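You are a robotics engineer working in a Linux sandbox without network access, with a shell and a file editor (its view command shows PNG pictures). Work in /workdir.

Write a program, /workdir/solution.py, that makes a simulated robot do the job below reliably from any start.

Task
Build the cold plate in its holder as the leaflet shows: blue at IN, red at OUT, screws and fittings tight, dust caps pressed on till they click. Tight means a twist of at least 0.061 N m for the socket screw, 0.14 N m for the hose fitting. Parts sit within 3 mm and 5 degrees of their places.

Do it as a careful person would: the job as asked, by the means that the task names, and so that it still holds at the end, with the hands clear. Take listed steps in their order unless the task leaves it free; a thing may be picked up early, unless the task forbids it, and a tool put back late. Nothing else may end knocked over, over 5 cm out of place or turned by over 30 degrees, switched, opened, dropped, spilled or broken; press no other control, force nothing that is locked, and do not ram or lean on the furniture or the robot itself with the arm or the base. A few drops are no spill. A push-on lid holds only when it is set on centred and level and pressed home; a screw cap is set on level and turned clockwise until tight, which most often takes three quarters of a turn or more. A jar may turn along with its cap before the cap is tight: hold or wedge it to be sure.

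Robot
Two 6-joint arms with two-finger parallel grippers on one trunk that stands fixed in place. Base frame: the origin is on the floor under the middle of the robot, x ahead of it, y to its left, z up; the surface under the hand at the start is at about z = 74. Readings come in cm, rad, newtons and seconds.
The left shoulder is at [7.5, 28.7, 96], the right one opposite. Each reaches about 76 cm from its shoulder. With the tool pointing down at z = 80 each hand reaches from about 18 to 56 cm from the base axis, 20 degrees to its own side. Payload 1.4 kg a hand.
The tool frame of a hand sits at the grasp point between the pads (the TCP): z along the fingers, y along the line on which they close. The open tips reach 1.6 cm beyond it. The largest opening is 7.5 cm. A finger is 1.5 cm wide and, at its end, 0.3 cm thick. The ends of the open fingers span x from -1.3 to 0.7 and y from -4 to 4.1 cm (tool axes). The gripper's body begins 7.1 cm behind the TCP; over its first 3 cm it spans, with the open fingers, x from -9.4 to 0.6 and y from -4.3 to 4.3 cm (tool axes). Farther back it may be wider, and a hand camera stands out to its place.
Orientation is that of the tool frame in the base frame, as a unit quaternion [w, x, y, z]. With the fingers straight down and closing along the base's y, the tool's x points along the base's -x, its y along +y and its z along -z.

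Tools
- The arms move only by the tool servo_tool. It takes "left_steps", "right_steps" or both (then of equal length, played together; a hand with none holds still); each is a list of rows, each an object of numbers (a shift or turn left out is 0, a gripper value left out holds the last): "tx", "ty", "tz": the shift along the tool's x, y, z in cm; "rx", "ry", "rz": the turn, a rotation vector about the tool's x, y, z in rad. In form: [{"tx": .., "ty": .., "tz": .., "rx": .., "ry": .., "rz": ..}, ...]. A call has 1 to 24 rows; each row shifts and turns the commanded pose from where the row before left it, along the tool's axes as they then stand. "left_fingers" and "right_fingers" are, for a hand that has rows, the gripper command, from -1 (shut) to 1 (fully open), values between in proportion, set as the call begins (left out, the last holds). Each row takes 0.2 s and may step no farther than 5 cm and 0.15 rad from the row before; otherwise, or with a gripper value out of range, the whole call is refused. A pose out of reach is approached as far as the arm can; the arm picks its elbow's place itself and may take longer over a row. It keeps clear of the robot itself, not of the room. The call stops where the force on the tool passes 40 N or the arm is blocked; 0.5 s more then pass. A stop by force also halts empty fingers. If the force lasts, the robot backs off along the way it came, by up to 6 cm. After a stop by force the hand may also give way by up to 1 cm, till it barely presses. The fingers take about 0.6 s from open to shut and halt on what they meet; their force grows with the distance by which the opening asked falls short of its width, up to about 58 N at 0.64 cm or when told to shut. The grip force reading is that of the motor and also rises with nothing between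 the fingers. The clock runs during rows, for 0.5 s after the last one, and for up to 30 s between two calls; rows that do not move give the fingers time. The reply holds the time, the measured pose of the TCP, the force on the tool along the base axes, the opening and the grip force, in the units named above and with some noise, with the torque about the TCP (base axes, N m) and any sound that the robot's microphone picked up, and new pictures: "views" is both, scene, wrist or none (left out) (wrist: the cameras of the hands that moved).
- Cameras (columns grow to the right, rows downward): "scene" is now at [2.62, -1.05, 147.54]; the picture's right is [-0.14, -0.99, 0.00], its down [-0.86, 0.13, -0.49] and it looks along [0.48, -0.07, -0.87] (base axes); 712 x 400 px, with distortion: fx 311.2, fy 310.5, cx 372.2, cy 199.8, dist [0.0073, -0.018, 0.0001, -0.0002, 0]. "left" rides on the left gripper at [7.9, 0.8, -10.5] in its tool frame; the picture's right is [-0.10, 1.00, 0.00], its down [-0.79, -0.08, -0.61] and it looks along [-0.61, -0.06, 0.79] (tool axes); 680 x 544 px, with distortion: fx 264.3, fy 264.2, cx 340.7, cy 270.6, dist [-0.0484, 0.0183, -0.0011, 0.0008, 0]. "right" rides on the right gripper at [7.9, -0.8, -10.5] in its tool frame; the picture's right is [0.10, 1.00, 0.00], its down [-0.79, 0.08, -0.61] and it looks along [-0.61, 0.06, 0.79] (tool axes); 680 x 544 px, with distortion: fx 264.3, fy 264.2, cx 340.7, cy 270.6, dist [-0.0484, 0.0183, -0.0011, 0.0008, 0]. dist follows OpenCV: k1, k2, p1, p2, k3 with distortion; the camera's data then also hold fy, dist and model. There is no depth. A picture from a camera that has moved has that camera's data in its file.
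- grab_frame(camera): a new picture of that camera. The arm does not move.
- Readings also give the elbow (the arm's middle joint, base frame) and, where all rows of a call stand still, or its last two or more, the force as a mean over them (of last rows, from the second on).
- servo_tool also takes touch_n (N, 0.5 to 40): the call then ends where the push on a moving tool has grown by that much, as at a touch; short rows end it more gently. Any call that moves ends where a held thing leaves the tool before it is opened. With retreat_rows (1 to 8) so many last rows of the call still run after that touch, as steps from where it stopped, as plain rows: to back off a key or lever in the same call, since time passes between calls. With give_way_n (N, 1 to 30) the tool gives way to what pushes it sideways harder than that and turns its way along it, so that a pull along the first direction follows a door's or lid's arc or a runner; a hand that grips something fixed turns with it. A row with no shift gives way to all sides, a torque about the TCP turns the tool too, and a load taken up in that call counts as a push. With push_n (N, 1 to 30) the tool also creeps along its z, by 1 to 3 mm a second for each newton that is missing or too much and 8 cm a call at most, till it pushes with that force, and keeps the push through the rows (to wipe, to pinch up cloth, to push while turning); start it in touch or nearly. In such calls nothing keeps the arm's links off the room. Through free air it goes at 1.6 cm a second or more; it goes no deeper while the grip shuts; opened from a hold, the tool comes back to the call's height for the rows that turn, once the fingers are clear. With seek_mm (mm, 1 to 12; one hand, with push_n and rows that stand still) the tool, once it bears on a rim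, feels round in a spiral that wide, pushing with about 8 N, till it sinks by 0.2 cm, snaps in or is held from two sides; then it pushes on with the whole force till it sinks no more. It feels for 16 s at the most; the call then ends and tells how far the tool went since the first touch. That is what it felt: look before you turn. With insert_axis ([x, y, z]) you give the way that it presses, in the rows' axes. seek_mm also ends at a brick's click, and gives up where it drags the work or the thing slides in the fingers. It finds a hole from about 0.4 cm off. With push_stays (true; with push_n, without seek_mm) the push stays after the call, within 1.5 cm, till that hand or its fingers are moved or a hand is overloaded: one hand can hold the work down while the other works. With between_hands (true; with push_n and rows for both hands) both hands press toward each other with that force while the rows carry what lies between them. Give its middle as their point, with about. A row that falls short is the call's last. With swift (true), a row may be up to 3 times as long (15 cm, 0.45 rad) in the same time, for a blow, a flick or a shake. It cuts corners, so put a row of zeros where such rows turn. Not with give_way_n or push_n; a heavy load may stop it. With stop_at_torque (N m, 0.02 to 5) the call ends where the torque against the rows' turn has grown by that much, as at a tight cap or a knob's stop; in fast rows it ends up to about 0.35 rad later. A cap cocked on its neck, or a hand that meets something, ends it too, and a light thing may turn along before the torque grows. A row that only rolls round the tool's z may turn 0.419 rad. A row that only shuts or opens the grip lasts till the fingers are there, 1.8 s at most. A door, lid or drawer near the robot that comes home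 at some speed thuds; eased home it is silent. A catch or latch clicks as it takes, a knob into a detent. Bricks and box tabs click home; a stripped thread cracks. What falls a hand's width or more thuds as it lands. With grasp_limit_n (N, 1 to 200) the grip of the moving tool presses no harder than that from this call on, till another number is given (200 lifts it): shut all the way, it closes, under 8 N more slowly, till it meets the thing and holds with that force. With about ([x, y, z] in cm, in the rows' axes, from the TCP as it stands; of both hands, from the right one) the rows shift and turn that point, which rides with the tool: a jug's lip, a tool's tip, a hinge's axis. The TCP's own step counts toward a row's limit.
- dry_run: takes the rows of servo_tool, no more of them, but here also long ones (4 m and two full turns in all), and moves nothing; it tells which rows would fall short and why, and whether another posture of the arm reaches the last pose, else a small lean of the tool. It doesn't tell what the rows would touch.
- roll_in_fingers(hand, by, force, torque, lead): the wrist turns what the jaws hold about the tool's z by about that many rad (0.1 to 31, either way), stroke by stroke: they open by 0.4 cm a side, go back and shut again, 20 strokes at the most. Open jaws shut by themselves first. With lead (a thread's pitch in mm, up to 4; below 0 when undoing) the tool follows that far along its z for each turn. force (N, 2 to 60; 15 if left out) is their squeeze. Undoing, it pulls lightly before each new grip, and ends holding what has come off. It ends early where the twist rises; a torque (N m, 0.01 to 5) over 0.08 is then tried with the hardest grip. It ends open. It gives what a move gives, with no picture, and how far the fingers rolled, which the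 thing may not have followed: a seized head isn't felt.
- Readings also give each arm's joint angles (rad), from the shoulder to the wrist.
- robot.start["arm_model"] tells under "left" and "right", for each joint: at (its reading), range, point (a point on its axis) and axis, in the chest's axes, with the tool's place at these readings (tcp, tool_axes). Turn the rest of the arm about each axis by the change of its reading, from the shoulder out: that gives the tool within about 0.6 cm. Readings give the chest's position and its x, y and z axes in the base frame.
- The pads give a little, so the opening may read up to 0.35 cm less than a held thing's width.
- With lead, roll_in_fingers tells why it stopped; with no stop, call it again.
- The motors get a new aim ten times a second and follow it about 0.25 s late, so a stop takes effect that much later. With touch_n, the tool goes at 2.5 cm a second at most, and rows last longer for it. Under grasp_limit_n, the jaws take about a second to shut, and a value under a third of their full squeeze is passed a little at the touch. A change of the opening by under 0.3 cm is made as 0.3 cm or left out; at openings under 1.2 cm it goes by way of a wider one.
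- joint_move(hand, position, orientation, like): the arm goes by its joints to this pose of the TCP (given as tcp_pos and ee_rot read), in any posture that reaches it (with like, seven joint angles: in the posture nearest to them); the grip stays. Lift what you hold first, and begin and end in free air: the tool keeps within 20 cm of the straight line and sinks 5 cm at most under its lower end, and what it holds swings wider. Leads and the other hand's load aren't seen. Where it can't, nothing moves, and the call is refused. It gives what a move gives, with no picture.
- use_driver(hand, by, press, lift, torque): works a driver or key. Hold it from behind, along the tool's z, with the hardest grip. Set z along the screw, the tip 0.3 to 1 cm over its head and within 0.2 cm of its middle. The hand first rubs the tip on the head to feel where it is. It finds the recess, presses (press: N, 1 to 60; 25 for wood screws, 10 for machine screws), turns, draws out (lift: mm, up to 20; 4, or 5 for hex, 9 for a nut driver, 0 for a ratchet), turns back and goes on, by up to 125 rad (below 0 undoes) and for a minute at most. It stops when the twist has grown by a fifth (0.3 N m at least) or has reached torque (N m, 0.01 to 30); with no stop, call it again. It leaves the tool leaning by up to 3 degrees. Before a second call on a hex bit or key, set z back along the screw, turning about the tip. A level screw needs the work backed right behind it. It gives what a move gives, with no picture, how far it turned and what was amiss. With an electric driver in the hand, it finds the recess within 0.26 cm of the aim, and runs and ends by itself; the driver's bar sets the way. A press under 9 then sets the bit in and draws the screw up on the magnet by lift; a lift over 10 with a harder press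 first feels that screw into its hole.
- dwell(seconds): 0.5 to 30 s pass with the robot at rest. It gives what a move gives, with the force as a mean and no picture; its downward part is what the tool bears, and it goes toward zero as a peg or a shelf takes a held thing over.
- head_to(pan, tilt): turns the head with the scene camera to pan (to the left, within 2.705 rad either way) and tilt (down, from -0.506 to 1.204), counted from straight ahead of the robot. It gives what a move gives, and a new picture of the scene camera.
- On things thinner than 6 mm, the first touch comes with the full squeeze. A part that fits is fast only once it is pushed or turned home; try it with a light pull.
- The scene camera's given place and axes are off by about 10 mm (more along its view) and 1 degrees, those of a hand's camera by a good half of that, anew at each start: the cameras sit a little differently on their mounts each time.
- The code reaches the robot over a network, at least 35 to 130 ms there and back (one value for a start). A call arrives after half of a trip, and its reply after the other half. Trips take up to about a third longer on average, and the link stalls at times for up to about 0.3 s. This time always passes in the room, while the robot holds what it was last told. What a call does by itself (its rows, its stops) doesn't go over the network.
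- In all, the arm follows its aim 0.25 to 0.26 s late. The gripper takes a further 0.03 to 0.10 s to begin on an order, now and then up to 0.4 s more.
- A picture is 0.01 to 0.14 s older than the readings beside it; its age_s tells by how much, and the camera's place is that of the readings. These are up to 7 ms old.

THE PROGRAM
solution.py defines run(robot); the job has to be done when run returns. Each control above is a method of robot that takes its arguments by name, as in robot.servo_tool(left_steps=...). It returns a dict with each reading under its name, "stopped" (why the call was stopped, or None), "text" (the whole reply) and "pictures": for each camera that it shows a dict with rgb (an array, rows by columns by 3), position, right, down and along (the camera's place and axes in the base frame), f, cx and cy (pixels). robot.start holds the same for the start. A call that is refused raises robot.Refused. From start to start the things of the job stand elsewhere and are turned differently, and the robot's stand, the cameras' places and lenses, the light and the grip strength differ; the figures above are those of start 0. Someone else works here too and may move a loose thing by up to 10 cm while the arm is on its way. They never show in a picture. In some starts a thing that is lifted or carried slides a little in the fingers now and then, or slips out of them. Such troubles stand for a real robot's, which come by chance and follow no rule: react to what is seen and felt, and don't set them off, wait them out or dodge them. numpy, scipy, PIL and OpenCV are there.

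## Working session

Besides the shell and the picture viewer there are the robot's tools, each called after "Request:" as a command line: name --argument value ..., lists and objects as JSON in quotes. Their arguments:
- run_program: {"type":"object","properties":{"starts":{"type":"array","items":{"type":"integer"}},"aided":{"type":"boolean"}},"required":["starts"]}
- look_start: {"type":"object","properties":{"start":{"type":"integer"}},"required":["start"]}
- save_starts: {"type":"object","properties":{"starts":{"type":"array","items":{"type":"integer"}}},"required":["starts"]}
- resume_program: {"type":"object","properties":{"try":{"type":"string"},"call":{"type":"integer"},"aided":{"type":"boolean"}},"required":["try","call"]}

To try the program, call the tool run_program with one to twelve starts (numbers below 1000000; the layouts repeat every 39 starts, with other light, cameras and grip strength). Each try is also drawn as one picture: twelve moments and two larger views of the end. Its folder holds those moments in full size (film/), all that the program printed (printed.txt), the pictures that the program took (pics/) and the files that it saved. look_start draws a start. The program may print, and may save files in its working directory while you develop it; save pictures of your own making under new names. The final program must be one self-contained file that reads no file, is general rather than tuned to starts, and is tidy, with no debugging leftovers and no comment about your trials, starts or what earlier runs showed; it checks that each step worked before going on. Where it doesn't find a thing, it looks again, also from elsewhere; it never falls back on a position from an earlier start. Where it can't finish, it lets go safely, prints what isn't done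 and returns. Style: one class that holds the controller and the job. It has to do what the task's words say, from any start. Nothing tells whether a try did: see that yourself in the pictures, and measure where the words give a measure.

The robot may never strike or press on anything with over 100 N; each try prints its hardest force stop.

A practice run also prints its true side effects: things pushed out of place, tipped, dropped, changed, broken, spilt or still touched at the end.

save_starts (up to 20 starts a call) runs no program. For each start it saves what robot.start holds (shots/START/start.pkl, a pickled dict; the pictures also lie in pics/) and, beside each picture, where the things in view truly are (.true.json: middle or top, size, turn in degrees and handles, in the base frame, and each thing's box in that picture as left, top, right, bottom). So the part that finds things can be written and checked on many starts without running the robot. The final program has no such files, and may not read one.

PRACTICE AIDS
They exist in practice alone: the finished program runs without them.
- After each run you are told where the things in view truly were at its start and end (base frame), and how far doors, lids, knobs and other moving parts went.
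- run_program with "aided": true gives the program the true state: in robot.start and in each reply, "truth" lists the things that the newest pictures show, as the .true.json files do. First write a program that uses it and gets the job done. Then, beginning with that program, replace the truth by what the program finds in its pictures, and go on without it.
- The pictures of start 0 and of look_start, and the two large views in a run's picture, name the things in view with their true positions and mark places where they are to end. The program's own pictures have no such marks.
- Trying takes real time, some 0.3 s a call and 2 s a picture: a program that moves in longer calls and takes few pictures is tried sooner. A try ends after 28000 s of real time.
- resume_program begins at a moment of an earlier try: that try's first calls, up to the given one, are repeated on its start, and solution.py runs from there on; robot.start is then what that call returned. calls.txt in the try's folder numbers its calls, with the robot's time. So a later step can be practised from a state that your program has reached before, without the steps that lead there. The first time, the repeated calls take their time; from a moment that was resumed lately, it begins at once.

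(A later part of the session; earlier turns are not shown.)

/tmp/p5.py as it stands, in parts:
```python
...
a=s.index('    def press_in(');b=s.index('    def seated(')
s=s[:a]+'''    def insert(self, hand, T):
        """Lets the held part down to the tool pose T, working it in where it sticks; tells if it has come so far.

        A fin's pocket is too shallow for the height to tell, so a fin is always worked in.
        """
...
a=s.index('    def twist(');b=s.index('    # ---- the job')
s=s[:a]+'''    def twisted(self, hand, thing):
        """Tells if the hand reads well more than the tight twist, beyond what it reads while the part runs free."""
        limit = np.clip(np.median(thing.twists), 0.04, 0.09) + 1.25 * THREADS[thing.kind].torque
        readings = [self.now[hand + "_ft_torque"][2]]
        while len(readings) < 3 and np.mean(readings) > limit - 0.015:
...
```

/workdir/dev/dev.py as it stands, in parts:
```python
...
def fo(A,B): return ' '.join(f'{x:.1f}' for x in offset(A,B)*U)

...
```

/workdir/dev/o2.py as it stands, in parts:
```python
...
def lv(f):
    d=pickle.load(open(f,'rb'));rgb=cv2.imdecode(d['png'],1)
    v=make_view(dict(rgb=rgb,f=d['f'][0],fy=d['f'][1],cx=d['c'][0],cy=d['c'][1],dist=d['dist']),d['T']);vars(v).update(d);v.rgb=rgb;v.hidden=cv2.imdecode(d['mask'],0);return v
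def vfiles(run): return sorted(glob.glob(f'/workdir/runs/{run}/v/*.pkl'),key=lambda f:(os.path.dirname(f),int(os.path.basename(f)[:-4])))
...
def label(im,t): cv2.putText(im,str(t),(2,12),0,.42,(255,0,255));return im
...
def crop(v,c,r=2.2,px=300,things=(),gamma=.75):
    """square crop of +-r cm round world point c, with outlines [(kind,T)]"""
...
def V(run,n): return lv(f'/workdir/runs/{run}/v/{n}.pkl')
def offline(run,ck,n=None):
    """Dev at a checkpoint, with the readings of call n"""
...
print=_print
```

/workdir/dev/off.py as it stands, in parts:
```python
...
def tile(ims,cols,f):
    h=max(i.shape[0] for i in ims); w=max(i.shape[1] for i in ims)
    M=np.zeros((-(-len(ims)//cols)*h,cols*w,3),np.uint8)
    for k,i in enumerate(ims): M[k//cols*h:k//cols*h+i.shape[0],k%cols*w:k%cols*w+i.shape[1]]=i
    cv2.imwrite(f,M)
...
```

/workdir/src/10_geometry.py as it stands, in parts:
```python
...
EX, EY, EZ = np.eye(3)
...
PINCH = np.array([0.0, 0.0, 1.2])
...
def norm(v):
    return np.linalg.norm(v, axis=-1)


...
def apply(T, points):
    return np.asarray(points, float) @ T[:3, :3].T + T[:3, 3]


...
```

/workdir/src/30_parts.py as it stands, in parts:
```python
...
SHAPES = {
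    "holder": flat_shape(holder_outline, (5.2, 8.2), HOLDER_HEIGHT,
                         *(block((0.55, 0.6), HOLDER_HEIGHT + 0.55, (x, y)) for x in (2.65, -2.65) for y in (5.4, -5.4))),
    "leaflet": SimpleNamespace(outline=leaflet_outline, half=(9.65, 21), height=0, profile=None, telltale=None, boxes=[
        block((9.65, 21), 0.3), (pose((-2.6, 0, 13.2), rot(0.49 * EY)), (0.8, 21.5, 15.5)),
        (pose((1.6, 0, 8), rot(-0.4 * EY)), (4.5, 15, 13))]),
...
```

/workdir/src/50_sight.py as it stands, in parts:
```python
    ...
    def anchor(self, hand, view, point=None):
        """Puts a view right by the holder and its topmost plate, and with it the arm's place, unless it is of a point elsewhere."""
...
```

Request:
run_program --starts '[86,81,88,89,107,80,103,106,115,78]' --aided true

```text
start 86: the program ran to its end; ended at 1198 s after 761 calls; force stops 0; side effects: none; picture: runs/040_start86/film.png
truly, at the start (base frame, cm): copper base plate middle [50.7, 30.4, 74.9], turned -98.0 degrees; skived fin insert middle [40.9, 43.5, 74.6], turned -27.0 degrees; skived fin insert middle [47.0, 16.9, 74.6], turned 69.0 degrees; fibre gasket middle [41.5, 26.0, 75.8], turned -90.0 degrees; manifold block middle [52.4, 47.2, 74.8], turned -88.0 degrees; socket screw middle [48.3, -8.0, 75.7], turned 18.0 degrees; socket screw middle [40.3, 12.6, 74.3], turned -170.0 degrees; socket screw middle [40.5, -11.5, 75.7], turned -90.0 degrees; socket screw middle [45.2, -22.8, 74.3], turned -157.0 degrees; hose fitting middle [41.4, 5.9, 75.1], turned -20.0 degrees; dust cap middle [61.5, 4.9, 74.7], turned -122.0 degrees; hose fitting middle [55.7, -13.1, 75.1], turned 156.0 degrees; dust cap middle [54.0, -7.3, 74.7], turned 116.0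 degrees; hex driver middle [50.1, -24.1, 80.9], turned -90.0 degrees; cold plate leaflet middle [72.3, 30.8, 87.3], turned -86.0 degrees
truly, at the end (base frame, cm): copper base plate middle [53.5, 8.0, 75.7], turned 90.0 degrees; manifold block middle [53.5, 8.0, 76.6], turned -90.0 degrees; hose fitting middle [41.4, 5.9, 75.1], turned -20.0 degrees; dust cap middle [61.5, 4.9, 74.7], turned -122.0 degrees; hose fitting middle [37.1, -27.5, 75.1], turned 59.0 degrees; dust cap middle [54.0, -7.3, 74.7], turned 116.0 degrees; hex driver middle [50.2, -23.9, 80.9], turned -101.0 degrees

start 81: the program ran to its end; ended at 2076 s after 1351 calls; force stops 0; side effects: cp fins0 is still touched; picture: runs/040_start81/film.png
truly, at the start (base frame, cm): copper base plate middle [38.7, 14.1, 74.9], turned -55.0 degrees; skived fin insert middle [28.0, 6.3, 74.6], turned 164.0 degrees; skived fin insert middle [42.4, -15.9, 74.6], turned 111.0 degrees; fibre gasket middle [26.5, 16.0, 75.8], turned -90.0 degrees; manifold block middle [29.0, 31.5, 74.8], turned 53.0 degrees; socket screw middle [21.3, -4.8, 74.3], turned -173.0 degrees; socket screw middle [29.7, -28.6, 74.3], turned 148.0 degrees; socket screw middle [28.3, -21.7, 74.3], turned -95.0 degrees; socket screw middle [26.1, -27.1, 74.6], turned -75.0 degrees; hose fitting middle [26.5, -2.7, 75.1], turned 154.0 degrees; dust cap middle [49.5, 3.8, 74.7], turned 71.0 degrees; hose fitting middle [45.7, -23.9, 75.1], turned -72.0 degrees; dust cap middle [38.3, -25.7, 75.0], turned -106.0 degrees; hex driver middle [35.1, -34.1, 80.9], turned -90.0 degrees; cold plate leaflet middle [58.6, 28.9, 87.3], turned -98.0 degrees; fansink leaflet middle [60.6, -25.0, 87.3], turned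 90.0 degrees
truly, at the end (base frame, cm): copper base plate middle [38.4, -2.3, 76.0], turned -91.0 degrees; skived fin insert middle [38.7, -0.2, 76.5], turned -90.0 degrees; skived fin insert middle [36.8, -4.3, 76.6], turned 81.0 degrees; fibre gasket middle [26.5, 16.0, 75.8], turned -90.0 degrees; manifold block middle [29.0, 31.5, 74.8], turned 53.0 degrees; socket screw middle [21.3, -4.8, 74.3], turned -173.0 degrees; socket screw middle [29.7, -28.6, 74.3], turned 148.0 degrees; socket screw middle [28.3, -21.7, 74.3], turned -95.0 degrees; socket screw middle [26.1, -27.1, 74.6], turned -75.0 degrees; hose fitting middle [26.5, -2.7, 75.1], turned 154.0 degrees; dust cap middle [49.5, 3.8, 74.7], turned 71.0 degrees; hose fitting middle [40.8, -31.6, 75.1], turned -115.0 degrees; dust cap middle [38.3, -25.7, 75.0], turned -106.0 degrees; hex driver middle [35.1, -34.1, 80.9], turned -90.0 degrees; fansink leaflet middle [60.6, -25.0, 87.3], turned 90.0 degrees; cold plate leaflet middle [58.6, 28.9, 87.3], turned -98.0 degrees

start 88: the program ran to its end; ended at 1634 s after 1052 calls; force stops 0; side effects: cp red cap is still touched; picture: runs/040_start88/film.png
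truly, at the start (base frame, cm): copper base plate middle [51.3, 24.8, 74.9], turned -86.0 degrees; skived fin insert middle [35.7, 21.1, 74.6], turned -29.0 degrees; skived fin insert middle [63.4, 10.3, 74.6], turned -150.0 degrees; fibre gasket middle [41.5, 21.0, 75.8], turned -90.0 degrees; manifold block middle [60.2, 25.9, 74.8], turned 88.0 degrees; socket screw middle [38.1, 2.0, 74.3], turned -111.0 degrees; socket screw middle [44.6, 1.9, 74.3], turned 40.0 degrees; socket screw middle [43.1, -16.2, 74.3], turned -124.0 degrees; socket screw middle [44.2, -6.1, 74.3], turned -140.0 degrees; hose fitting middle [54.5, 4.6, 75.9], turned -65.0 degrees; dust cap middle [59.8, -14.0, 74.7], turned -9.0 degrees; hose fitting middle [56.4, -24.5, 75.1], turned -122.0 degrees; dust cap middle [52.8, -13.5, 74.7], turned -69.0 degrees; hex driver middle [50.1, -29.1, 80.9], turned -90.0 degrees
truly, at the end (base frame, cm): copper base plate middle [53.5, 3.0, 75.7], turned -90.0 degrees; manifold block middle [53.5, 3.0, 76.6], turned -90.0 degrees; socket screw middle [55.5, 7.8, 76.9], turned 119.0 degrees; socket screw middle [55.5, -1.8, 76.9], turned 112.0 degrees; socket screw middle [51.5, -1.8, 76.9], turned 125.0 degrees; hose fitting middle [53.5, 5.4, 78.9], turned 179.0 degrees; dust cap middle [53.5, 5.4, 79.9], turned 136.0 degrees; hose fitting middle [53.5, 0.6, 78.9], turned 134.0 degrees; dust cap middle [53.6, 0.5, 82.7], turned 166.0 degrees; hex driver middle [50.1, -29.1, 80.9], turned -90.0 degrees; fansink leaflet middle [75.6, -20.0, 87.3], turned 90.0 degrees; cold plate leaflet middle [79.8, 28.5, 87.3], turned -85.0 degrees

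start 89: the program ran to its end; ended at 1941 s after 1249 calls; force stops 0; side effects: none; picture: runs/040_start89/film.png
truly, at the start (base frame, cm): copper base plate middle [51.7, 22.0, 74.9], turned 115.0 degrees; skived fin insert middle [65.4, 11.9, 74.6], turned 26.0 degrees; skived fin insert middle [42.8, 3.8, 74.6], turned 76.0 degrees; fibre gasket middle [41.5, 21.0, 75.8], turned -90.0 degrees; manifold block middle [48.9, 40.8, 74.8], turned 30.0 degrees; socket screw middle [37.5, -3.7, 74.3], turned -147.0 degrees; socket screw middle [37.8, 2.5, 74.3], turned -91.0 degrees; socket screw middle [35.2, -8.9, 74.3], turned -116.0 degrees; socket screw middle [35.9, -12.3, 74.3], turned -110.0 degrees; hose fitting middle [53.6, -3.8, 75.9], turned -14.0 degrees; dust cap middle [60.5, -9.2, 74.7], turned 117.0 degrees; hose fitting middle [48.5, -17.4, 76.3], turned -90.0 degrees; dust cap middle [54.2, -17.8, 74.7], turned -156.0 degrees; hex driver middle [50.1, -29.1, 80.9], turned -90.0 degrees
truly, at the end (base frame, cm): copper base plate middle [53.5, 3.0, 75.7], turned 90.0 degrees; skived fin insert middle [53.5, 0.8, 76.1], turned -90.0 degrees; fibre gasket middle [53.5, 3.0, 75.7], turned -90.0 degrees; manifold block middle [53.5, 3.0, 76.7], turned -90.0 degrees; socket screw middle [55.5, -1.8, 76.9], turned 87.0 degrees; socket screw middle [51.5, -1.8, 76.9], turned 96.0 degrees; socket screw middle [51.5, 7.8, 76.9], turned -149.0 degrees; socket screw middle [55.5, 7.8, 76.9], turned -154.0 degrees; hose fitting middle [53.5, 5.4, 79.0], turned 179.0 degrees; dust cap middle [60.5, -9.2, 74.7], turned 117.0 degrees; hose fitting middle [44.9, -17.2, 75.1], turned 166.0 degrees; dust cap middle [54.2, -17.8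, 74.7], turned -156.0 degrees; fansink leaflet middle [75.6, -20.0, 87.3], turned 90.0 degrees

start 107: the program ran to its end; ended at 132 s after 80 calls; force stops 1, the hardest at 42 N; side effects: none; picture: runs/040_start107/film.png
truly, at the start (base frame, cm): copper base plate middle [40.3, 16.2, 74.9], turned 87.0 degrees; skived fin insert middle [49.6, 16.9, 74.6], turned -6.0 degrees; skived fin insert middle [31.0, 3.9, 74.6], turned 131.0 degrees; fibre gasket middle [31.5, 16.0, 75.8], turned -90.0 degrees; manifold block middle [43.9, 30.4, 74.8], turned -122.0 degrees; socket screw middle [29.7, -2.5, 74.3], turned 66.0 degrees; socket screw middle [29.1, -12.8, 74.6], turned 133.0 degrees; socket screw middle [30.5, -21.5, 75.7], turned -90.0 degrees; socket screw middle [44.8, -31.0, 74.3], turned -135.0 degrees; hose fitting middle [44.8, -7.9, 75.9], turned -48.0 degrees; dust cap middle [47.6, -24.2, 74.7], turned 47.0 degrees; hose fitting middle [48.8, -12.4, 75.1], turned -176.0 degrees; dust cap middle [45.2, -18.0, 74.7], turned -82.0 degrees; hex driver middle [40.1, -34.1, 80.9], turned -90.0 degrees; cold plate leaflet middle [68.7, 24.4, 87.3], turned -97.0 degrees; fansink leaflet middle [65.6, -25.0, 87.3], turned 90.0 degrees
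truly, at the end (base frame, cm): copper base plate middle [40.3, 16.2, 74.9], turned 87.0 degrees; skived fin insert middle [49.6, 16.9, 74.6], turned -6.0 degrees; skived fin insert middle [31.0, 3.9, 74.6], turned 131.0 degrees; fibre gasket middle [31.5, 16.0, 75.8], turned -90.0 degrees; manifold block middle [43.9, 30.4, 74.8], turned -122.0 degrees; socket screw middle [29.7, -2.5, 74.3], turned 66.0 degrees; socket screw middle [29.1, -12.8, 74.6], turned 133.0 degrees; socket screw middle [30.5, -21.5, 75.7], turned -90.0 degrees; socket screw middle [44.8, -31.0, 74.3], turned -135.0 degrees; hose fitting middle [45.1, 0.6, 75.8], turned -166.0 degrees; dust cap middle [47.6, -24.2, 74.7], turned 47.0 degrees; hose fitting middle [48.8, -12.4, 75.1], turned -176.0 degrees; dust cap middle [45.2, -18.0, 74.7], turned -82.0 degrees; hex driver middle [39.9, -34.2, 80.9], turned -112.0 degrees

start 80: the program ran to its end; ended at 1523 s after 1027 calls; force stops 0; side effects: none; picture: runs/040_start80/film.png
truly, at the start (base frame, cm): copper base plate middle [42.0, 26.3, 74.9], turned 132.0 degrees; skived fin insert middle [31.1, 7.6, 74.6], turned 50.0 degrees; skived fin insert middle [45.7, -19.4, 74.6], turned -176.0 degrees; fibre gasket middle [31.5, 26.0, 75.8], turned -90.0 degrees; manifold block middle [31.0, 42.3, 74.8], turned 34.0 degrees; socket screw middle [34.1, 0.0, 74.3], turned 169.0 degrees; socket screw middle [25.6, 9.3, 74.3], turned 48.0 degrees; socket screw middle [27.5, 1.8, 74.3], turned -169.0 degrees; socket screw middle [41.4, -17.5, 74.3], turned -174.0 degrees; hose fitting middle [38.5, -7.6, 76.3], turned -90.0 degrees; dust cap middle [61.4, 10.2, 74.7], turned 97.0 degrees; hose fitting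 middle [42.3, -9.4, 75.1], turned 132.0 degrees; dust cap middle [50.2, -9.7, 74.7], turned -48.0 degrees; hex driver middle [40.1, -24.1, 80.9], turned -90.0 degrees; cold plate leaflet middle [64.3, 35.9, 87.3], turned -84.0 degrees
truly, at the end (base frame, cm): copper base plate middle [43.5, 8.0, 75.7], turned 90.0 degrees; skived fin insert middle [43.4, 5.9, 75.9], turned -90.0 degrees; skived fin insert middle [43.5, 10.1, 75.9], turned -90.0 degrees; fibre gasket middle [43.5, 8.0, 75.7], turned -90.0 degrees; manifold block middle [43.5, 8.0, 76.6], turned -90.0 degrees; socket screw middle [34.1, 0.0, 74.3], turned 169.0 degrees; socket screw middle [25.6, 9.3, 74.3], turned 48.0 degrees; socket screw middle [45.5, 3.2, 76.9], turned 73.0 degrees; hose fitting middle [38.5, -7.6, 76.3], turned -90.0 degrees; dust cap middle [61.4, 10.2, 74.7], turned 97.0 degrees; hose fitting middle [42.3, -9.4, 75.1], turned 132.0 degrees; dust cap middle [50.2, -9.7, 74.7], turned -48.0 degrees; hex driver middle [40.1, -24.1, 80.9], turned -90.0 degrees

start 103: the program ran to its end; ended at 27 s after 20 calls; force stops 0; side effects: none; picture: runs/040_start103/film.png
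truly, at the start (base frame, cm): copper base plate middle [57.7, 15.3, 74.9], turned -137.0 degrees; skived fin insert middle [44.5, 31.1, 74.6], turned 90.0 degrees; skived fin insert middle [39.3, 2.2, 74.6], turned 87.0 degrees; fibre gasket middle [41.5, 16.0, 75.8], turned -90.0 degrees; manifold block middle [59.3, 29.1, 74.8], turned -96.0 degrees; socket screw middle [35.1, -23.0, 74.3], turned -123.0 degrees; socket screw middle [45.6, -11.6, 74.3], turned 143.0 degrees; socket screw middle [38.6, -31.2, 74.3], turned 54.0 degrees; socket screw middle [46.9, -34.0, 74.3], turned 117.0 degrees; hose fitting middle [51.9, -17.6, 75.1], turned 62.0 degrees; dust cap middle [62.0, -18.5, 74.7], turned -58.0 degrees; hose fitting middle [56.0, -29.7, 75.1], turned 43.0 degrees; dust cap middle [60.7, -12.9, 75.0], turned -103.0 degrees; hex driver middle [50.1, -34.1, 80.9], turned -90.0 degrees
truly, at the end (base frame, cm): copper base plate middle [57.7, 15.3, 74.9], turned -137.0 degrees; skived fin insert middle [44.5, 31.1, 74.6], turned 90.0 degrees; skived fin insert middle [39.3, 2.2, 74.6], turned 87.0 degrees; fibre gasket middle [41.5, 16.0, 75.8], turned -90.0 degrees; manifold block middle [59.3, 29.1, 74.8], turned -96.0 degrees; socket screw middle [35.1, -23.0, 74.3], turned -123.0 degrees; socket screw middle [45.6, -11.6, 74.3], turned 143.0 degrees; socket screw middle [38.6, -31.2, 74.3], turned 54.0 degrees; socket screw middle [46.9, -34.0, 74.3], turned 117.0 degrees; hose fitting middle [51.9, -17.6, 75.1], turned 62.0 degrees; dust cap middle [62.0, -18.5, 74.7], turned -58.0 degrees; hose fitting middle [56.0, -29.7, 75.1], turned 43.0 degrees; dust cap middle [60.7, -12.9, 75.0], turned -103.0 degrees; hex driver middle [50.1, -34.1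, 80.9], turned -90.0 degrees

start 106: the program ran to its end; ended at 1237 s after 866 calls; force stops 0; side effects: none; picture: runs/040_start106/film.png
truly, at the start (base frame, cm): copper base plate middle [52.7, 25.5, 74.9], turned -89.0 degrees; skived fin insert middle [46.3, 31.9, 74.6], turned -102.0 degrees; skived fin insert middle [41.9, 5.2, 74.6], turned -114.0 degrees; fibre gasket middle [41.5, 21.0, 75.8], turned -90.0 degrees; manifold block middle [62.6, 25.7, 74.8], turned -77.0 degrees; socket screw middle [36.0, -4.2, 74.3], turned -105.0 degrees; socket screw middle [43.2, -11.3, 74.3], turned 55.0 degrees; socket screw middle [43.1, -13.9, 74.3], turned -146.0 degrees; socket screw middle [35.7, -20.7, 74.3], turned -159.0 degrees; hose fitting middle [52.3, -12.2, 75.1], turned 32.0 degrees; dust cap middle [61.6, -11.1, 74.7], turned -145.0 degrees; hose fitting middle [55.9, -18.0, 75.1], turned 38.0 degrees; dust cap middle [44.2, -27.8, 74.7], turned -87.0 degrees; hex driver middle [50.1, -29.1, 80.9], turned -90.0 degrees
truly, at the end (base frame, cm): copper base plate middle [53.5, 3.0, 75.7], turned -90.0 degrees; skived fin insert middle [53.5, 0.9, 75.9], turned -90.0 degrees; skived fin insert middle [53.8, 5.1, 76.1], turned -90.0 degrees; fibre gasket middle [54.9, 2.8, 76.2], turned -87.0 degrees; manifold block middle [62.6, 25.7, 74.8], turned -77.0 degrees; socket screw middle [35.7, -20.7, 74.3], turned -159.0 degrees; hose fitting middle [52.3, -12.2, 75.1], turned 32.0 degrees; dust cap middle [61.6, -11.1, 74.7], turned -145.0 degrees; hose fitting middle [55.9, -18.0, 75.1], turned 38.0 degrees; dust cap middle [44.2, -27.8, 74.7], turned -87.0 degrees; hex driver middle [50.1, -29.1, 80.9],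 turned -90.0 degrees

start 115: the program ran to its end; ended at 1246 s after 871 calls; force stops 20, the hardest at 58 N; side effects: none; picture: runs/040_start115/film.png
truly, at the start (base frame, cm): copper base plate middle [57.9, 20.3, 74.9], turned -100.0 degrees; skived fin insert middle [35.6, -9.1, 74.6], turned -172.0 degrees; skived fin insert middle [48.8, 22.2, 74.6], turned -2.0 degrees; fibre gasket middle [41.5, 21.0, 75.8], turned -90.0 degrees; manifold block middle [50.3, 41.5, 74.8], turned 160.0 degrees; socket screw middle [42.7, 1.4, 74.3], turned -85.0 degrees; socket screw middle [53.0, -10.8, 74.3], turned -105.0 degrees; socket screw middle [35.3, -4.8, 74.3], turned -106.0 degrees; socket screw middle [53.7, -20.6, 74.3], turned -173.0 degrees; hose fitting middle [40.3, -3.7, 75.1], turned -124.0 degrees; dust cap middle [60.8, -8.5, 74.7], turned 93.0 degrees; hose fitting middle [61.3, -20.5, 75.1], turned -8.0 degrees; hex driver middle [50.1, -29.1, 80.9], turned -90.0 degrees; fansink leaflet middle [75.6, -20.0, 87.3], turned 90.0 degrees
truly, at the end (base frame, cm): copper base plate middle [53.5, 3.0, 75.7], turned 90.0 degrees; fibre gasket middle [53.4, 3.0, 75.7], turned -90.0 degrees; manifold block middle [53.5, 3.0, 76.7], turned -90.0 degrees; socket screw middle [51.5, 7.8, 76.9], turned 115.0 degrees; socket screw middle [35.1, 6.3, 74.3], turned 95.0 degrees; socket screw middle [51.5, -1.8, 76.9], turned 108.0 degrees; socket screw middle [55.5, -1.7, 77.1], turned 108.0 degrees; hose fitting middle [37.1, 2.1, 75.1], turned 130.0 degrees; dust cap middle [60.8, -8.5, 74.7], turned 93.0 degrees; hose fitting middle [61.3, -20.5, 75.1], turned -8.0 degrees; dust cap middle [57.7, -28.7, 74.7], turned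 155.0 degrees; hex driver middle [50.1, -29.1, 80.9], turned -90.0 degrees

start 78: the program ran to its end; ended at 1275 s after 750 calls; force stops 0; side effects: none; picture: runs/040_start78/film.png
truly, at the start (base frame, cm): copper base plate middle [48.0, 16.8, 74.9], turned 105.0 degrees; skived fin insert middle [33.9, 3.3, 74.6], turned -160.0 degrees; skived fin insert middle [57.3, 15.0, 74.6], turned 40.0 degrees; fibre gasket middle [36.5, 16.0, 75.8], turned -90.0 degrees; manifold block middle [50.6, 31.5, 74.8], turned -135.0 degrees; socket screw middle [32.5, -18.7, 74.3], turned 124.0 degrees; socket screw middle [30.7, -13.2, 74.3], turned -146.0 degrees; socket screw middle [31.4, -35.5, 74.3], turned -134.0 degrees; socket screw middle [34.0, -32.0, 74.3], turned -61.0 degrees; hose fitting middle [31.4, -7.5, 75.1], turned -97.0 degrees; dust cap middle [57.3, -12.4, 74.7], turned 34.0 degrees; hose fitting middle [52.5, -28.1, 75.1], turned -105.0 degrees; dust cap middle [48.1, -25.6, 74.7], turned 72.0 degrees; hex driver middle [45.1, -34.1, 80.9], turned -90.0 degrees; cold plate leaflet middle [73.4, 22.7, 87.3], turned -95.0 degrees
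truly, at the end (base frame, cm): copper base plate middle [48.5, -2.0, 75.7], turned 90.0 degrees; skived fin insert middle [48.5, 0.1, 75.9], turned -91.0 degrees; fibre gasket middle [48.5, -2.0, 75.7], turned -90.0 degrees; manifold block middle [48.4, -2.0, 76.6], turned -90.0 degrees; socket screw middle [46.5, -6.8, 76.9], turned -16.0 degrees; socket screw middle [46.5, 2.8, 76.9], turned 55.0 degrees; socket screw middle [31.8, -44.6, 74.3], turned 16.0 degrees; socket screw middle [50.5, -6.8, 76.9], turned -88.0 degrees; hose fitting middle [36.4, -0.6, 75.1], turned 17.0 degrees; dust cap middle [57.3, -12.4, 74.7], turned 34.0 degrees; hose fitting middle [52.5, -28.1, 75.1], turned -105.0 degrees; dust cap middle [48.1, -25.6, 74.7], turned 72.0 degrees; hex driver middle [45.1, -34.1, 80.9], turned -90.0 degrees
```

```bash
cd /workdir; python dev/sm.py 040
```

```text
78/0 750c 1044s:?? sv115 B f f G M> M S S S> S SNONE F> X500 SNONE F>-t523 SNONE F>-t538 SNONE F> SNONE F> SNONE F> SNONE F> SNONE F> SNONE F> SNONE F> SNONE F> SNONE F> [749 because screw could not be mounted. Not do] FAIL
80/2 1027c 1190s: sv111 B f [169 fin does not line up with its seat] f [217 fin does not line up with its seat] f [268 fin does not line up with its seat] f [325 fin does not line up with its seat] f [389 fin does not line up with its seat] f [427 fin does not line up with its seat] f [473 fin does not line up with its seat] f [515 fin does not line up with its seat] f [569 fin does not line up with its seat] f-s627 f f STOP723 G M S S>-t866 S>-t902 S>-t938 [940 left arm has no free way to [21.7 4.3 78.4] [941 left arm has no free way to [21.7 4.3 78.4] [942 left arm has no free way to [21.7 4.3 78.4] [943 left arm has no free way to [21.7 4.3 78.4] [944 left arm has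 no free way to [21.7 4.3 78.4] the left f
81/3 1351c 1700s:?? sv115['red fitting'] B f-s206 f [289 fin does not go into its seat]-s300 f [363 fin does not go into its seat]-s376 f [489 fin does not line up with its seat] f-s549 f [628 fin does not go into its seat]-s640 f-s708 f-s802 f-s849 f [949 fin does not go into its seat]-s960 f-s1006 f-s1111 f [1202 fin does not go into its seat]-s1214 f-s1280 f CRASH1351 TimeoutError
86/8 761c 970s:??? sv123 B f f G M S S> S S STOP468 [468 right arm has no free way to [45.3 -0.5 91] S S>-t552 S>-t558? sv571 S>-t585 S> S-t625 S-t641 S-t656 S-t683 S-t702 S-t720 S-t742 S-t760 [760 because screw could not be mounted. Not do] FAIL
88/10 1052c 1421s: sv109 F> B f f [312 fin does not go into its seat] f [446 fin does not go into its seat] f G M> X547 [547 manifold has slipped out of fingers] M> M S> S S S S> S F> F F> F C-w [957 blue cap does not line up with its seat] C snap C [1027 left arm has no free way to [ 47.2 -12.4 9] C-w CRASH1052 e-packages/numpy/_core/fromnumeric.py", line 86, in _wrapreduction return ufunc.reduce(obj, axis, dtype, out, **passkwargs) numpy.exceptions.AxisError: axis 2 is out of bounds for array of dimension 2
89/11 1249c 1701s:? sv112 F> B f-t168 f-s237 f-t255-s260 f-t278 f [372 fin does not go into its seat] f [444 fin does not go into its seat] f [557 fin does not line up with its seat] f-s634 f X649 [649 fin has slipped out of fingers] f G [751 gasket does not line up with its seat] G M [870 manifold does not go into its seat] M S S S> S S F> F F X1221-t1223? sv1235 F> X1246 [1246 red fitting has slipped out of fingers] CRASH1249 TimeoutError
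103/25 20c 22s: [19 because left camera does not make out hold] FAIL
106/28 866c 915s: sv106 B f f G-s286? sv294['gasket'] sv311['gasket'] sv329['gasket'] sv345['gasket'] [345 gasket is not to be found] sv363['gasket'] sv381['gasket'] sv397['gasket'] [397 gasket is not to be found] sv415['gasket'] sv433['gasket'] sv449['gasket'] [449 gasket is not to be found] sv467['gasket'] sv485['gasket'] sv501['gasket'] [501 gasket is not to be found] sv519['gasket'] sv537['gasket'] sv553['gasket'] [553 gasket is not to be found] sv571['gasket'] sv589['gasket'] sv605['gasket'] [605 gasket is not to be found] sv623['gasket'] sv641['gasket'] sv657['gasket'] [657 gasket is not to be found] sv675['gasket'] sv693['gasket'] sv709['gasket'] [709 gasket is not to be found] sv727['gasket'] sv745['
107/29 80c 161s: STOP79 [79 because right arm has no free way to [ 47.] FAIL
115/37 871c 1013s:? sv114 BNONE f> B> B f STOP249 f G M> M S> S S> S S> S S [702 screw does not line up with its seat] thud??????? sv762['screw'] sv785 S>-t800 S> X829 [829 screw has slipped out of fingers] STOP831 STOP833 [833 left arm has no free way to [41.6 21.5 79.] STOP835 STOP837 [837 left arm has no free way to [41.6 21.5 79.] STOP839 STOP841 [841 left arm has no free way to [42.2 20.1 79.] STOP843 STOP845 [845 left arm has no free way to [42.2 20.1 79.] STOP847 STOP849 [849 left arm has no free way to [42.4 18.6 79.] STOP851 STOP853 [853 left arm has no free way to [42.4 18.6 79.] STOP855 STOP857 [857 left arm has no free way to [42.4 18.6 79.] STOP859 STOP861 [861 left arm has no free way to [42.4 1
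```

```bash
cd /workdir
cat > dev/ol.sh <<'E'
awk -F'[][]' -v a=$2 -v b=$3 '$2>=a && $2<=b' /workdir/runs/$1/o.txt | grep -vE "${4:-XXXX}" | sed 's/TRUE //; s/  */ /g' | cut -c1-${5:-135}
E
bash dev/ol.sh 040_start80 148 217; bash dev/ol.sh 040_start81 150 206
```

```text
[150] take True w2.58
[153] grasp 0.91 1 0.9 -0.1 0.1 -0.1 1.0 -0.1 (40.83,6.74,76.98|y-90.3 t1.1@-115) d[-0.28 0.13 0.9 ] y-90.0 t1 z[77.0, 78.4]
[157] settle True 4 calls -0.6 0.0 1.1 0.1 0.1 -0.0
[158] grasp 0.8 1 -0.0 -0.0 -0.0 -0.0 0.0 -0.0 (40.66,6.65,75.86|y-90.4 t0.2@-77) d[0.44 0.99 1.18] y-90.0 t0 z[75.9, 77.2]
[162] lower 0.21 4 calls
[163] circle 0.1 2 z75.60 [4.6, -2.4, 0.4]
[164] circle 0.2 2 z75.40 [2.3, -0.6, -0.3]
[165] circle 0.3 3 z75.36 [3.1, -2.5, 2.4]
[166] circle 0.15 8 z75.26 [3.8, -1.9, 6.5]
[167] grasp 0.92 1 -9.9 0.0 -0.9 -0.0 -31.4 0.1 (40.67,5.61,75.43|y-90.6 t31.4@89) d[0.22 7.08 0.37] y-90.0 t0 z[75.3, 76.6]
[167] misfit 1.27 0.96 -0.4 -10.3 1.3 -31.4 0.3 -0.2 d[0.22 7.08 0.37] y-90.0 t0 z[75.3, 76.6]
[169] grasp 0.73 1 7.3 -0.0 0.4 0.1 0.7 -0.0 (40.30,7.19,76.63|y-90.8 t4.9@101) d[0.13 0.07 0.49] y-90.0 t24 z[76.1, 78.6]
[169] PRINT Mishap: the fin does not line up with its seat
[174] settle True 3 calls 2.6 -1.0 -2.8 -0.8 -0.5 -0.0
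[175] lower -0.00 1 calls
[182] inspect fin True 0.81 s0.0 (28.57,8.11,74.07|y49.8 t0.4@-148) d[ 0.4 0.22 -0.94] y50.0 t0 z[74.0, 75.3]
[182] plan fin (28.57,8.11,74.07|y49.8 t0.4@-148) left way0 lean5 m7.32 f0.0 
[184] find True 0.81 (28.54,8.06,74.02|y50.2 t0.4@-147)
[188] settle True 3 calls 0.5 -0.3 -0.5 -0.1 -0.1 0.1
[189] find True 0.69 (28.55,8.10,74.00|y49.8 t0.3@-150)
[192] settle True 3 calls 0.3 -0.2 2.2 -0.2 -0.1 -0.1
[193] lower -0.11 1 calls
[196] take True w2.58
[199] grasp 0.86 1 -0.0 -0.0 -0.0 -0.0 0.4 0.0 (40.30,6.71,76.90|y-90.4 t0.6@-69) d[-0.04 -0.51 -1.26] y-90.0 t1 z[76.7, 78.1]
[203] settle True 4 calls -0.4 -0.1 -1.5 -0.1 0.0 -0.1
[204] grasp 0.77 1 -0.0 -0.0 -0.0 0.0 0.2 -0.0 (40.68,6.55,75.70|y-90.5 t0.1@-77) d[ 0.17 -1.08 -1.22] y-90.0 t0 z[75.6, 76.9]
[205] settle True 1 calls -0.1 -0.1 1.1 0.1 0.0 -0.1
[206] grasp 0.85 1 -0.0 -0.0 -0.0 0.0 0.1 -0.0 (40.67,6.66,75.81|y-90.6 t0.3@-85) d[ 0.29 -1.16 -1.38] y-90.0 t0 z[75.7, 77.0]
[210] lower 0.17 4 calls
[211] circle 0.1 2 z75.49 [0.8, 0.5, 0.3]
[212] circle 0.2 2 z75.50 [2.8, -2.5, 1.4]
[213] circle 0.3 3 z75.48 [6.3, -4.4, 0.7]
[214] circle 0.15 8 z75.39 [3.6, -2.4, 6.0]
[215] grasp 0.76 1 -4.1 -0.1 -3.6 -0.0 -16.6 -0.1 (40.69,6.28,75.82|y-90.4 t16.5@89) d[ 0.03 0.85 -4.23] y-90.0 t0 z[75.3, 76.7]
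[215] misfit 0.43 0.98 -0.1 -3.6 5.2 -16.5 0.3 -0.1 d[ 0.03 0.85 -4.23] y-90.0 t0 z[75.3, 76.7]
[217] grasp 0.89 1 -2.7 -0.0 -3.5 0.1 -16.8 -0.1 (40.72,6.12,76.93|y-90.8 t17.3@91) d[ 0.81 4.39 -6.27] y-90.0 t14 z[75.8, 77.9]
[217] PRINT Mishap: the fin does not line up with its seat
[152] misfit 0.04 0.06 0.0 -0.2 0.3 0.2 -0.3 0.2 d[0. 0.26 4.95] y-90.0 t0 z[74.8, 76.5]
[152] SEATED base True [0.91, 0.91, 0.91] d[-0.02 0.25 5.25] y-90.0 t0 z[74.8, 76.5]
[152] CHECKPOINT base
[152] plan fin (41.96,-15.86,74.04|y110.4 t0.3@-169) right way0 lean5 m7.32 f0.0 
[154] find True 0.86 (41.99,-15.82,74.02|y110.3 t0.4@-166)
[156] settle True 1 calls -0.9 0.2 -0.7 -0.1 0.2 -0.2
[157] find True 0.89 (42.04,-15.91,74.01|y109.9 t0.4@-170)
[158] settle True 1 calls 0.1 -0.1 -1.4 -0.3 0.1 -0.1
[159] lower -0.10 1 calls
[162] take True w2.56
[165] grasp 0.82 1 0.3 0.0 -0.9 0.0 0.7 -0.0 (38.13,-4.10,76.93|y89.9 t0.8@88) d[ 0.51 0.39 -0.55] y91.0 t0 z[76.9, 78.2]
[166] settle True 1 calls -0.3 -0.2 1.3 0.2 -0.2 -0.2
[167] grasp 0.83 1 0.0 -0.0 0.0 0.0 0.0 -0.0 (38.12,-4.05,75.90|y89.4 t0.3@-163) d[-0.35 -0.07 -0.2 ] y90.0 t1 z[75.8, 77.2]
[175] settle True 8 calls 0.1 0.4 0.6 0.1 -0.2 0.1
[176] grasp 0.79 1 0.0 0.0 -0.0 0.0 0.2 -0.0 (38.29,-4.12,75.82|y89.5 t0.2@146) d[-0.01 0.64 -0.47] y90.0 t0 z[75.8, 77.1]
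[178] settle True 2 calls 0.3 0.5 0.0 0.2 -0.0 0.2
[179] grasp 0.8 1 0.0 0.0 -0.0 0.0 0.1 -0.0 (38.21,-4.03,75.73|y89.7 t0.1@-117) d[-0.22 0.77 -0.59] y90.0 t1 z[75.7, 77.0]
[183] lower 0.11 4 calls
[184] circle 0.1 2 z75.50 [1.0, 0.6, 0.7]
[185] circle 0.2 2 z75.50 [1.5, 1.1, 1.6]
[186] circle 0.3 3 z75.49 [2.4, 2.1, 2.4]
[187] circle 0.15 8 z75.38 [0.9, 2.2, 6.7]
[188] grasp 0.66 1 -0.0 0.0 -0.0 -0.0 0.0 0.0 (38.17,-4.07,75.46|y89.4 t0.4@59) d[0.11 0.17 0.13] y90.0 t0 z[75.4, 76.7]
[188] misfit 0.03 0.18 -0.2 0.0 1.6 -0.3 0.2 -0.1 d[0.11 0.17 0.13] y90.0 t0 z[75.4, 76.7]
[193] settle True 1 calls 0.2 -0.9 0.9 -0.3 0.0 -0.3
[195] lower 0.36 2 calls
[201] press 6 False
[206] misfit 0.02 0.20 0.1 -0.0 1.5 1.2 0.9 -0.1 d[-0.36 0.4 -1.72] y90.0 t0 z[75.3, 76.6]
[206] SEATED fin False [0.72, 0.73, 0.65] d[-0.36 0.4 -1.72] y90.0 t0 z[75.3, 76.6]
```

```bash
cd /workdir && cat >> dev/o2.py <<'E'
def show(items,kind,r=3,px=300,cols=4,near=None,f='/tmp/a.png'):
    """items: [(run,n)]; crops round the thing of that kind nearest to the tool (or near)"""
    ims=[]
    for run,n in items:
        v=V(run,n);c=apply(v.tool,PINCH) if near is None else (v.things[0][1][:3,3] if isinstance(near,str) else np.array(near))
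        k,T=min([(k,T) for k,T in v.things if kind in k],key=lambda x:norm(x[1][:3,3]-c))
        ims.append(label(crop(v,apply(T,EZ*SHAPES[k].height/2),r,px,[(k,T)]),f'{run[9:]} {n}'))
    tile(ims,cols,f)
E
cat > /tmp/v1.py <<'E'
exec(open('/workdir/dev/o2.py').read())
show([('040_start80',n) for n in(158,167,215)]+[('040_start81',n) for n in(188,204,206)],'fin',near='h',px=380,cols=3)
E
python /tmp/v1.py
```

```text
(no output)
```

View /tmp/a.png

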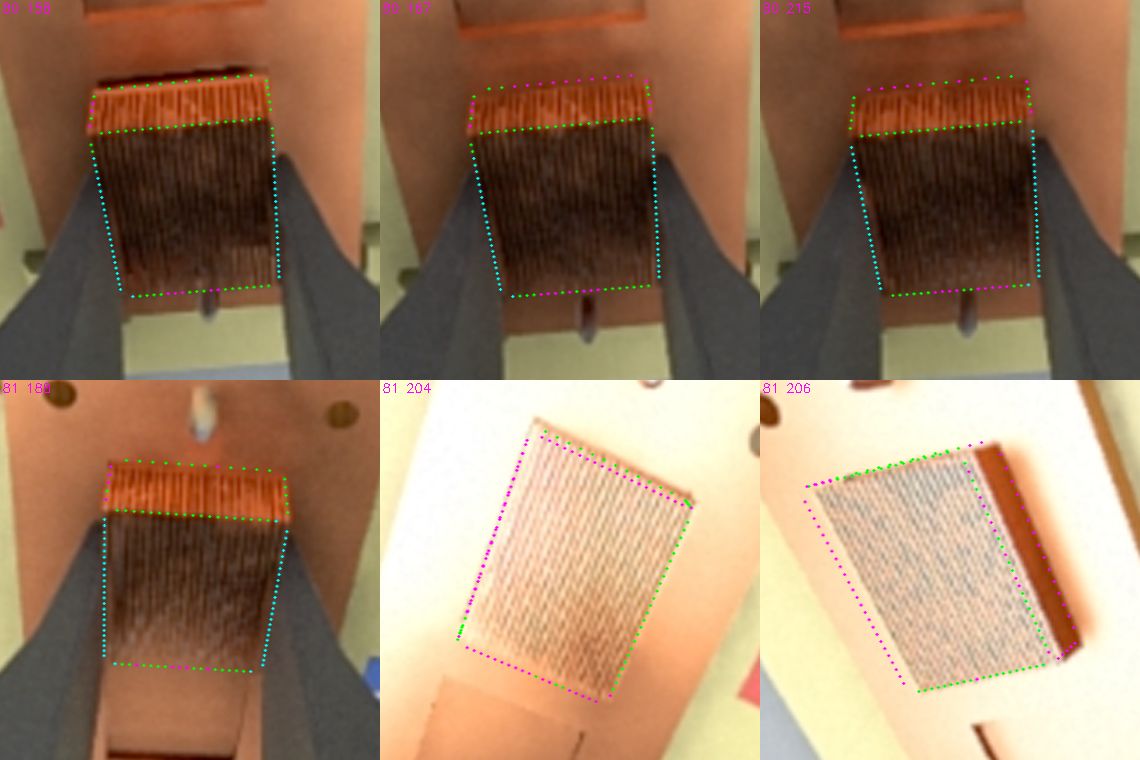

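```bash
cd /workdir && cat > /tmp/v2.py <<'E'
exec(open('/workdir/dev/o2.py').read())
s=offline('040_start81',152,206);ims=[]
old=fit_pose
def fit_pose(*a,**k):
    f=old(*a,**k);print('  ',round(f.score,2),f.count,fo(a[1],f.T));return f
for n in(204,206):
    v=V('040_start81',n)
    for t,(k,T) in zip(s.things,v.things):t.T=T
    print(n);s.anchor(v.hand,v);ims.append(crop(v,s.holder.T[:3,3]+EZ,8,420,[(t.kind,t.T) for t in s.things if t.kind in('holder','base','fin')],1.5))
for f in vfiles('040_start103')[:4]:
    v=lv(f);ims.append(crop(v,v.things[0][1][:3,3],14,420,[('holder',v.things[0][1])],1))
tile(ims,3,'/tmp/a.png')
E
python /tmp/v2.py; cat runs/040_start103/o.txt | cut -c1-200; ls runs/040_start103/v
```

```text
204
   0.91 541 -0.1 -1.5 0.2 -0.1 0.1 -0.1
   0.87 212 0.2 0.0 0.1 0.0 0.0 -0.0
206
   0.93 542 -1.4 0.3 -0.4 0.0 0.1 -0.1
   0.94 212 0.1 0.0 0.1 0.0 -0.0 -0.0
[3] bench ['(73.67,8.40,74.00|y-4.9 t0.0@0)', '(80.12,23.22,74.00|y-4.9 t0.0@0)', '(109.78,-27.97,74.00|y177.8 t0.0@0)'] -201.7 -104.0 0.0 0.0 0.0 4.9
[19] PRINT Stopped because the left camera does not make out the holder. Not done: base, fins, gasket, manifold, screws, fittings, dust caps.
[20] END ['base', 'fins', 'gasket', 'manifold', 'screws', 'fittings', 'dust caps']
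11.pkl
13.pkl
15.pkl
17.pkl
19.pkl
5.pkl
7.pkl
9.pkl
```

View /tmp/a.png

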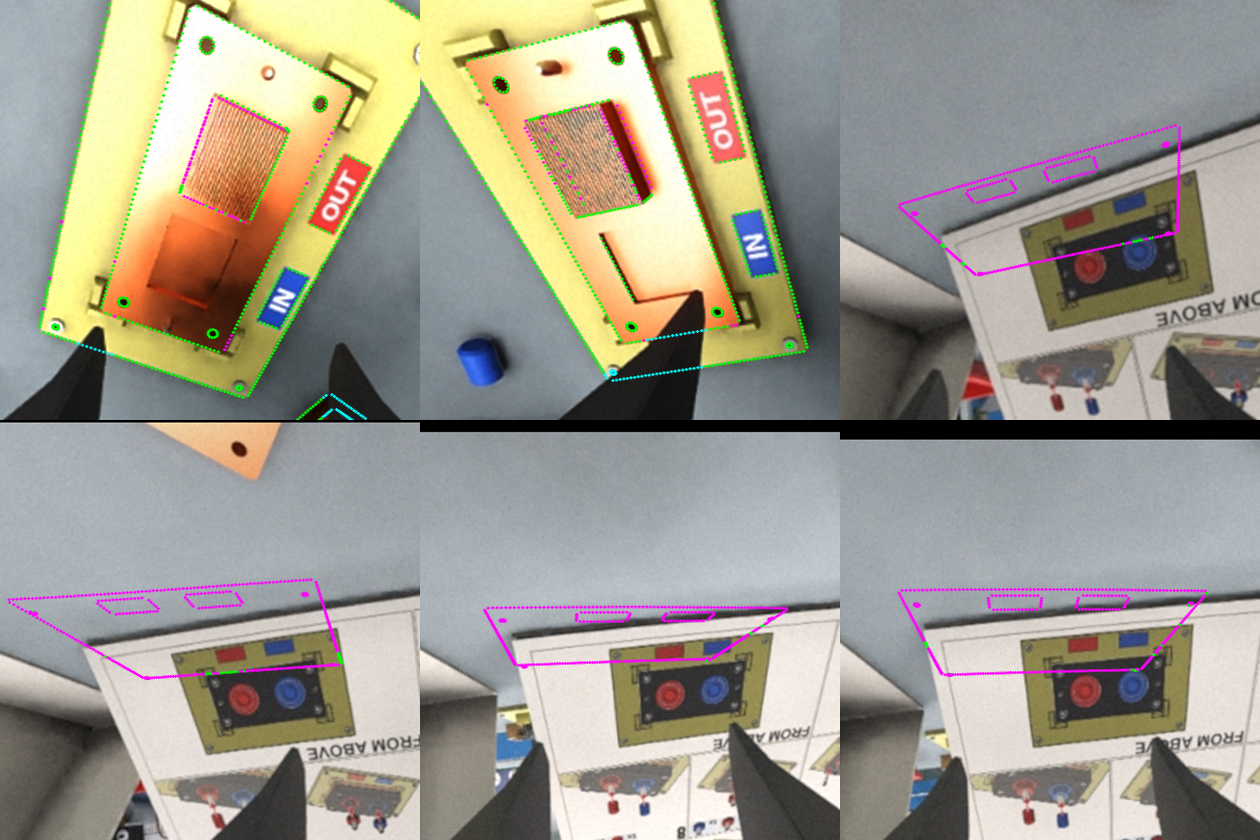

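```bash
cd /workdir && for s in 78 86 88 89 106 115 80; do echo "== $s"; awk '/CHECKPOINT base/{p=1} /plan gasket/{p=0} p' runs/040_start$s/o.txt | grep -B1 -E "misfit" | grep -E "misfit|grasp" | awk '/grasp/{g=$3; next} {print $1,"g" g,$3,$4,"|",$5,$6,$7,$8,$9,$(NF-2),$(NF-1),$NF; g=""}' | tail -9; done
```

```text
== 78
[179] g0.72 0.03 0.04 | 0.1 -0.3 0.2 0.1 0.4 t1 z[75.3, 76.7]
[199] g 0.03 -0.02 | 0.1 -0.3 -0.4 0.2 -0.4 t0 z[75.3, 76.6]
[234] g0.87 0.02 0.00 | -0.1 -0.1 -0.1 -0.3 -0.0 t0 z[75.3, 76.6]
[255] g 0.03 -0.06 | 0.1 -0.1 -0.7 0.1 0.0 t0 z[75.3, 76.6]
== 86
[195] g0.92 0.08 0.03 | 0.6 -0.4 -0.1 -0.5 1.4 t1 z[75.3, 76.7]
[215] g 0.02 0.03 | -0.1 -0.1 0.2 -0.1 -0.3 t0 z[75.3, 76.6]
[244] g0.66 0.08 0.06 | -0.7 0.1 0.5 -0.1 0.2 t0 z[75.3, 76.6]
[263] g 0.02 -0.00 | -0.0 0.2 -0.2 -0.1 -0.4 t0 z[75.3, 76.6]
== 88
[254] g0.7 0.20 0.41 | 1.8 -0.8 3.6 -0.5 -1.4 t10 z[75.3, 77.0]
[275] g0.69 0.18 0.40 | 1.4 -1.0 3.6 -0.4 -1.3 t10 z[75.3, 77.0]
[296] g0.62 0.12 0.39 | 0.9 -0.7 3.6 -0.2 -1.0 t9 z[75.3, 77.0]
[311] g0.69 0.20 0.39 | 1.9 -0.4 3.5 -0.2 -1.5 t10 z[75.3, 77.0]
[364] g0.76 0.40 0.37 | 2.9 -2.6 3.6 -0.1 -0.4 t0 z[75.6, 76.9]
[379] g0.84 0.30 0.38 | 2.1 -2.0 3.6 -0.2 -0.4 t1 z[75.6, 76.9]
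[400] g0.83 0.25 0.38 | 2.3 -0.7 3.6 -0.2 -0.4 t1 z[75.6, 76.9]
[488] g0.71 0.07 0.08 | -0.0 0.7 0.7 -0.1 0.0 t0 z[75.3, 76.6]
[507] g 0.03 0.02 | -0.2 -0.2 0.2 -0.0 -0.3 t0 z[75.3, 76.6]
== 89
[283] g 0.04 0.13 | 0.3 -0.1 0.9 -0.7 0.6 t8 z[75.3, 77.0]
[311] g0.97 0.16 1.17 | -0.6 -0.3 6.6 0.7 22.9 t1 z[75.5, 76.8]
[408] g0.83 0.27 0.48 | 2.5 -0.5 2.9 -0.3 -8.4 t9 z[75.3, 77.0]
[490] g0.83 0.09 0.64 | -0.6 -0.3 4.7 -0.1 -7.5 t9 z[75.3, 77.0]
[615] g0.72 0.20 0.32 | 1.8 -0.7 3.0 -0.0 -0.5 t2 z[75.5, 76.9]
[634] g 0.04 0.27 | 0.0 0.0 2.3 0.4 1.3 t8 z[75.3, 76.9]
[682] g0.81 0.39 0.39 | 3.9 -0.4 3.4 -0.2 -2.0 t3 z[75.5, 76.9]
[705] g0.82 0.30 0.31 | 2.9 -0.3 2.5 0.1 -2.5 t4 z[75.4, 76.9]
[723] g 0.10 0.14 | 0.5 -0.3 1.3 -0.0 -0.2 t8 z[75.3, 76.9]
== 106
[166] g0.9 0.06 0.04 | 0.4 -0.3 0.4 0.0 0.1 t1 z[75.4, 76.7]
[186] g 0.03 -0.01 | -0.0 -0.2 -0.4 0.5 -0.4 t0 z[75.3, 76.6]
[234] g0.87 0.15 0.33 | 1.4 -0.3 3.2 0.2 -0.5 t2 z[75.5, 76.9]
[252] g 0.07 0.10 | 0.7 0.0 0.7 0.7 -0.2 t8 z[75.3, 76.9]
== 115
[239] g0.97 0.16 -0.13 | 1.3 -0.7 -1.4 -0.3 -0.4 t6 z[75.3, 76.9]
[255] g 0.08 0.10 | -0.1 -0.7 0.6 -1.2 -0.5 t6 z[75.3, 76.9]
[280] g0.93 0.04 0.06 | 0.4 -0.0 -0.0 -0.1 2.5 t3 z[75.3, 76.7]
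[299] g 0.04 0.04 | -0.3 0.2 0.2 0.1 -0.6 t0 z[75.3, 76.6]
== 80
[425] g0.9 1.34 0.94 | -0.3 -10.9 0.8 -31.7 0.8 t0 z[75.3, 76.6]
[471] g0.76 0.34 1.04 | 0.2 -2.8 6.0 -15.9 0.6 t0 z[75.3, 76.6]
[513] g0.77 0.52 0.89 | 0.4 -4.5 4.4 -16.3 0.4 t0 z[75.4, 76.7]
[608] g0.89 0.19 0.34 | 0.2 -1.8 2.0 -4.9 0.4 t6 z[75.3, 76.9]
[627] g 0.05 0.25 | 0.0 -0.5 2.0 -1.3 -0.7 t6 z[75.3, 76.9]
[658] g0.7 0.06 0.08 | -0.1 -0.5 0.7 -0.2 0.2 t1 z[75.4, 76.7]
[677] g 0.01 -0.04 | -0.0 0.1 -0.6 0.2 -0.9 t0 z[75.3, 76.6]
[710] g0.91 0.15 0.00 | 1.5 -0.3 -0.2 -0.2 -0.8 t1 z[75.3, 76.7]
[729] g 0.03 -0.03 | 0.1 -0.2 -0.6 0.6 -0.6 t0 z[75.3, 76.6]
```

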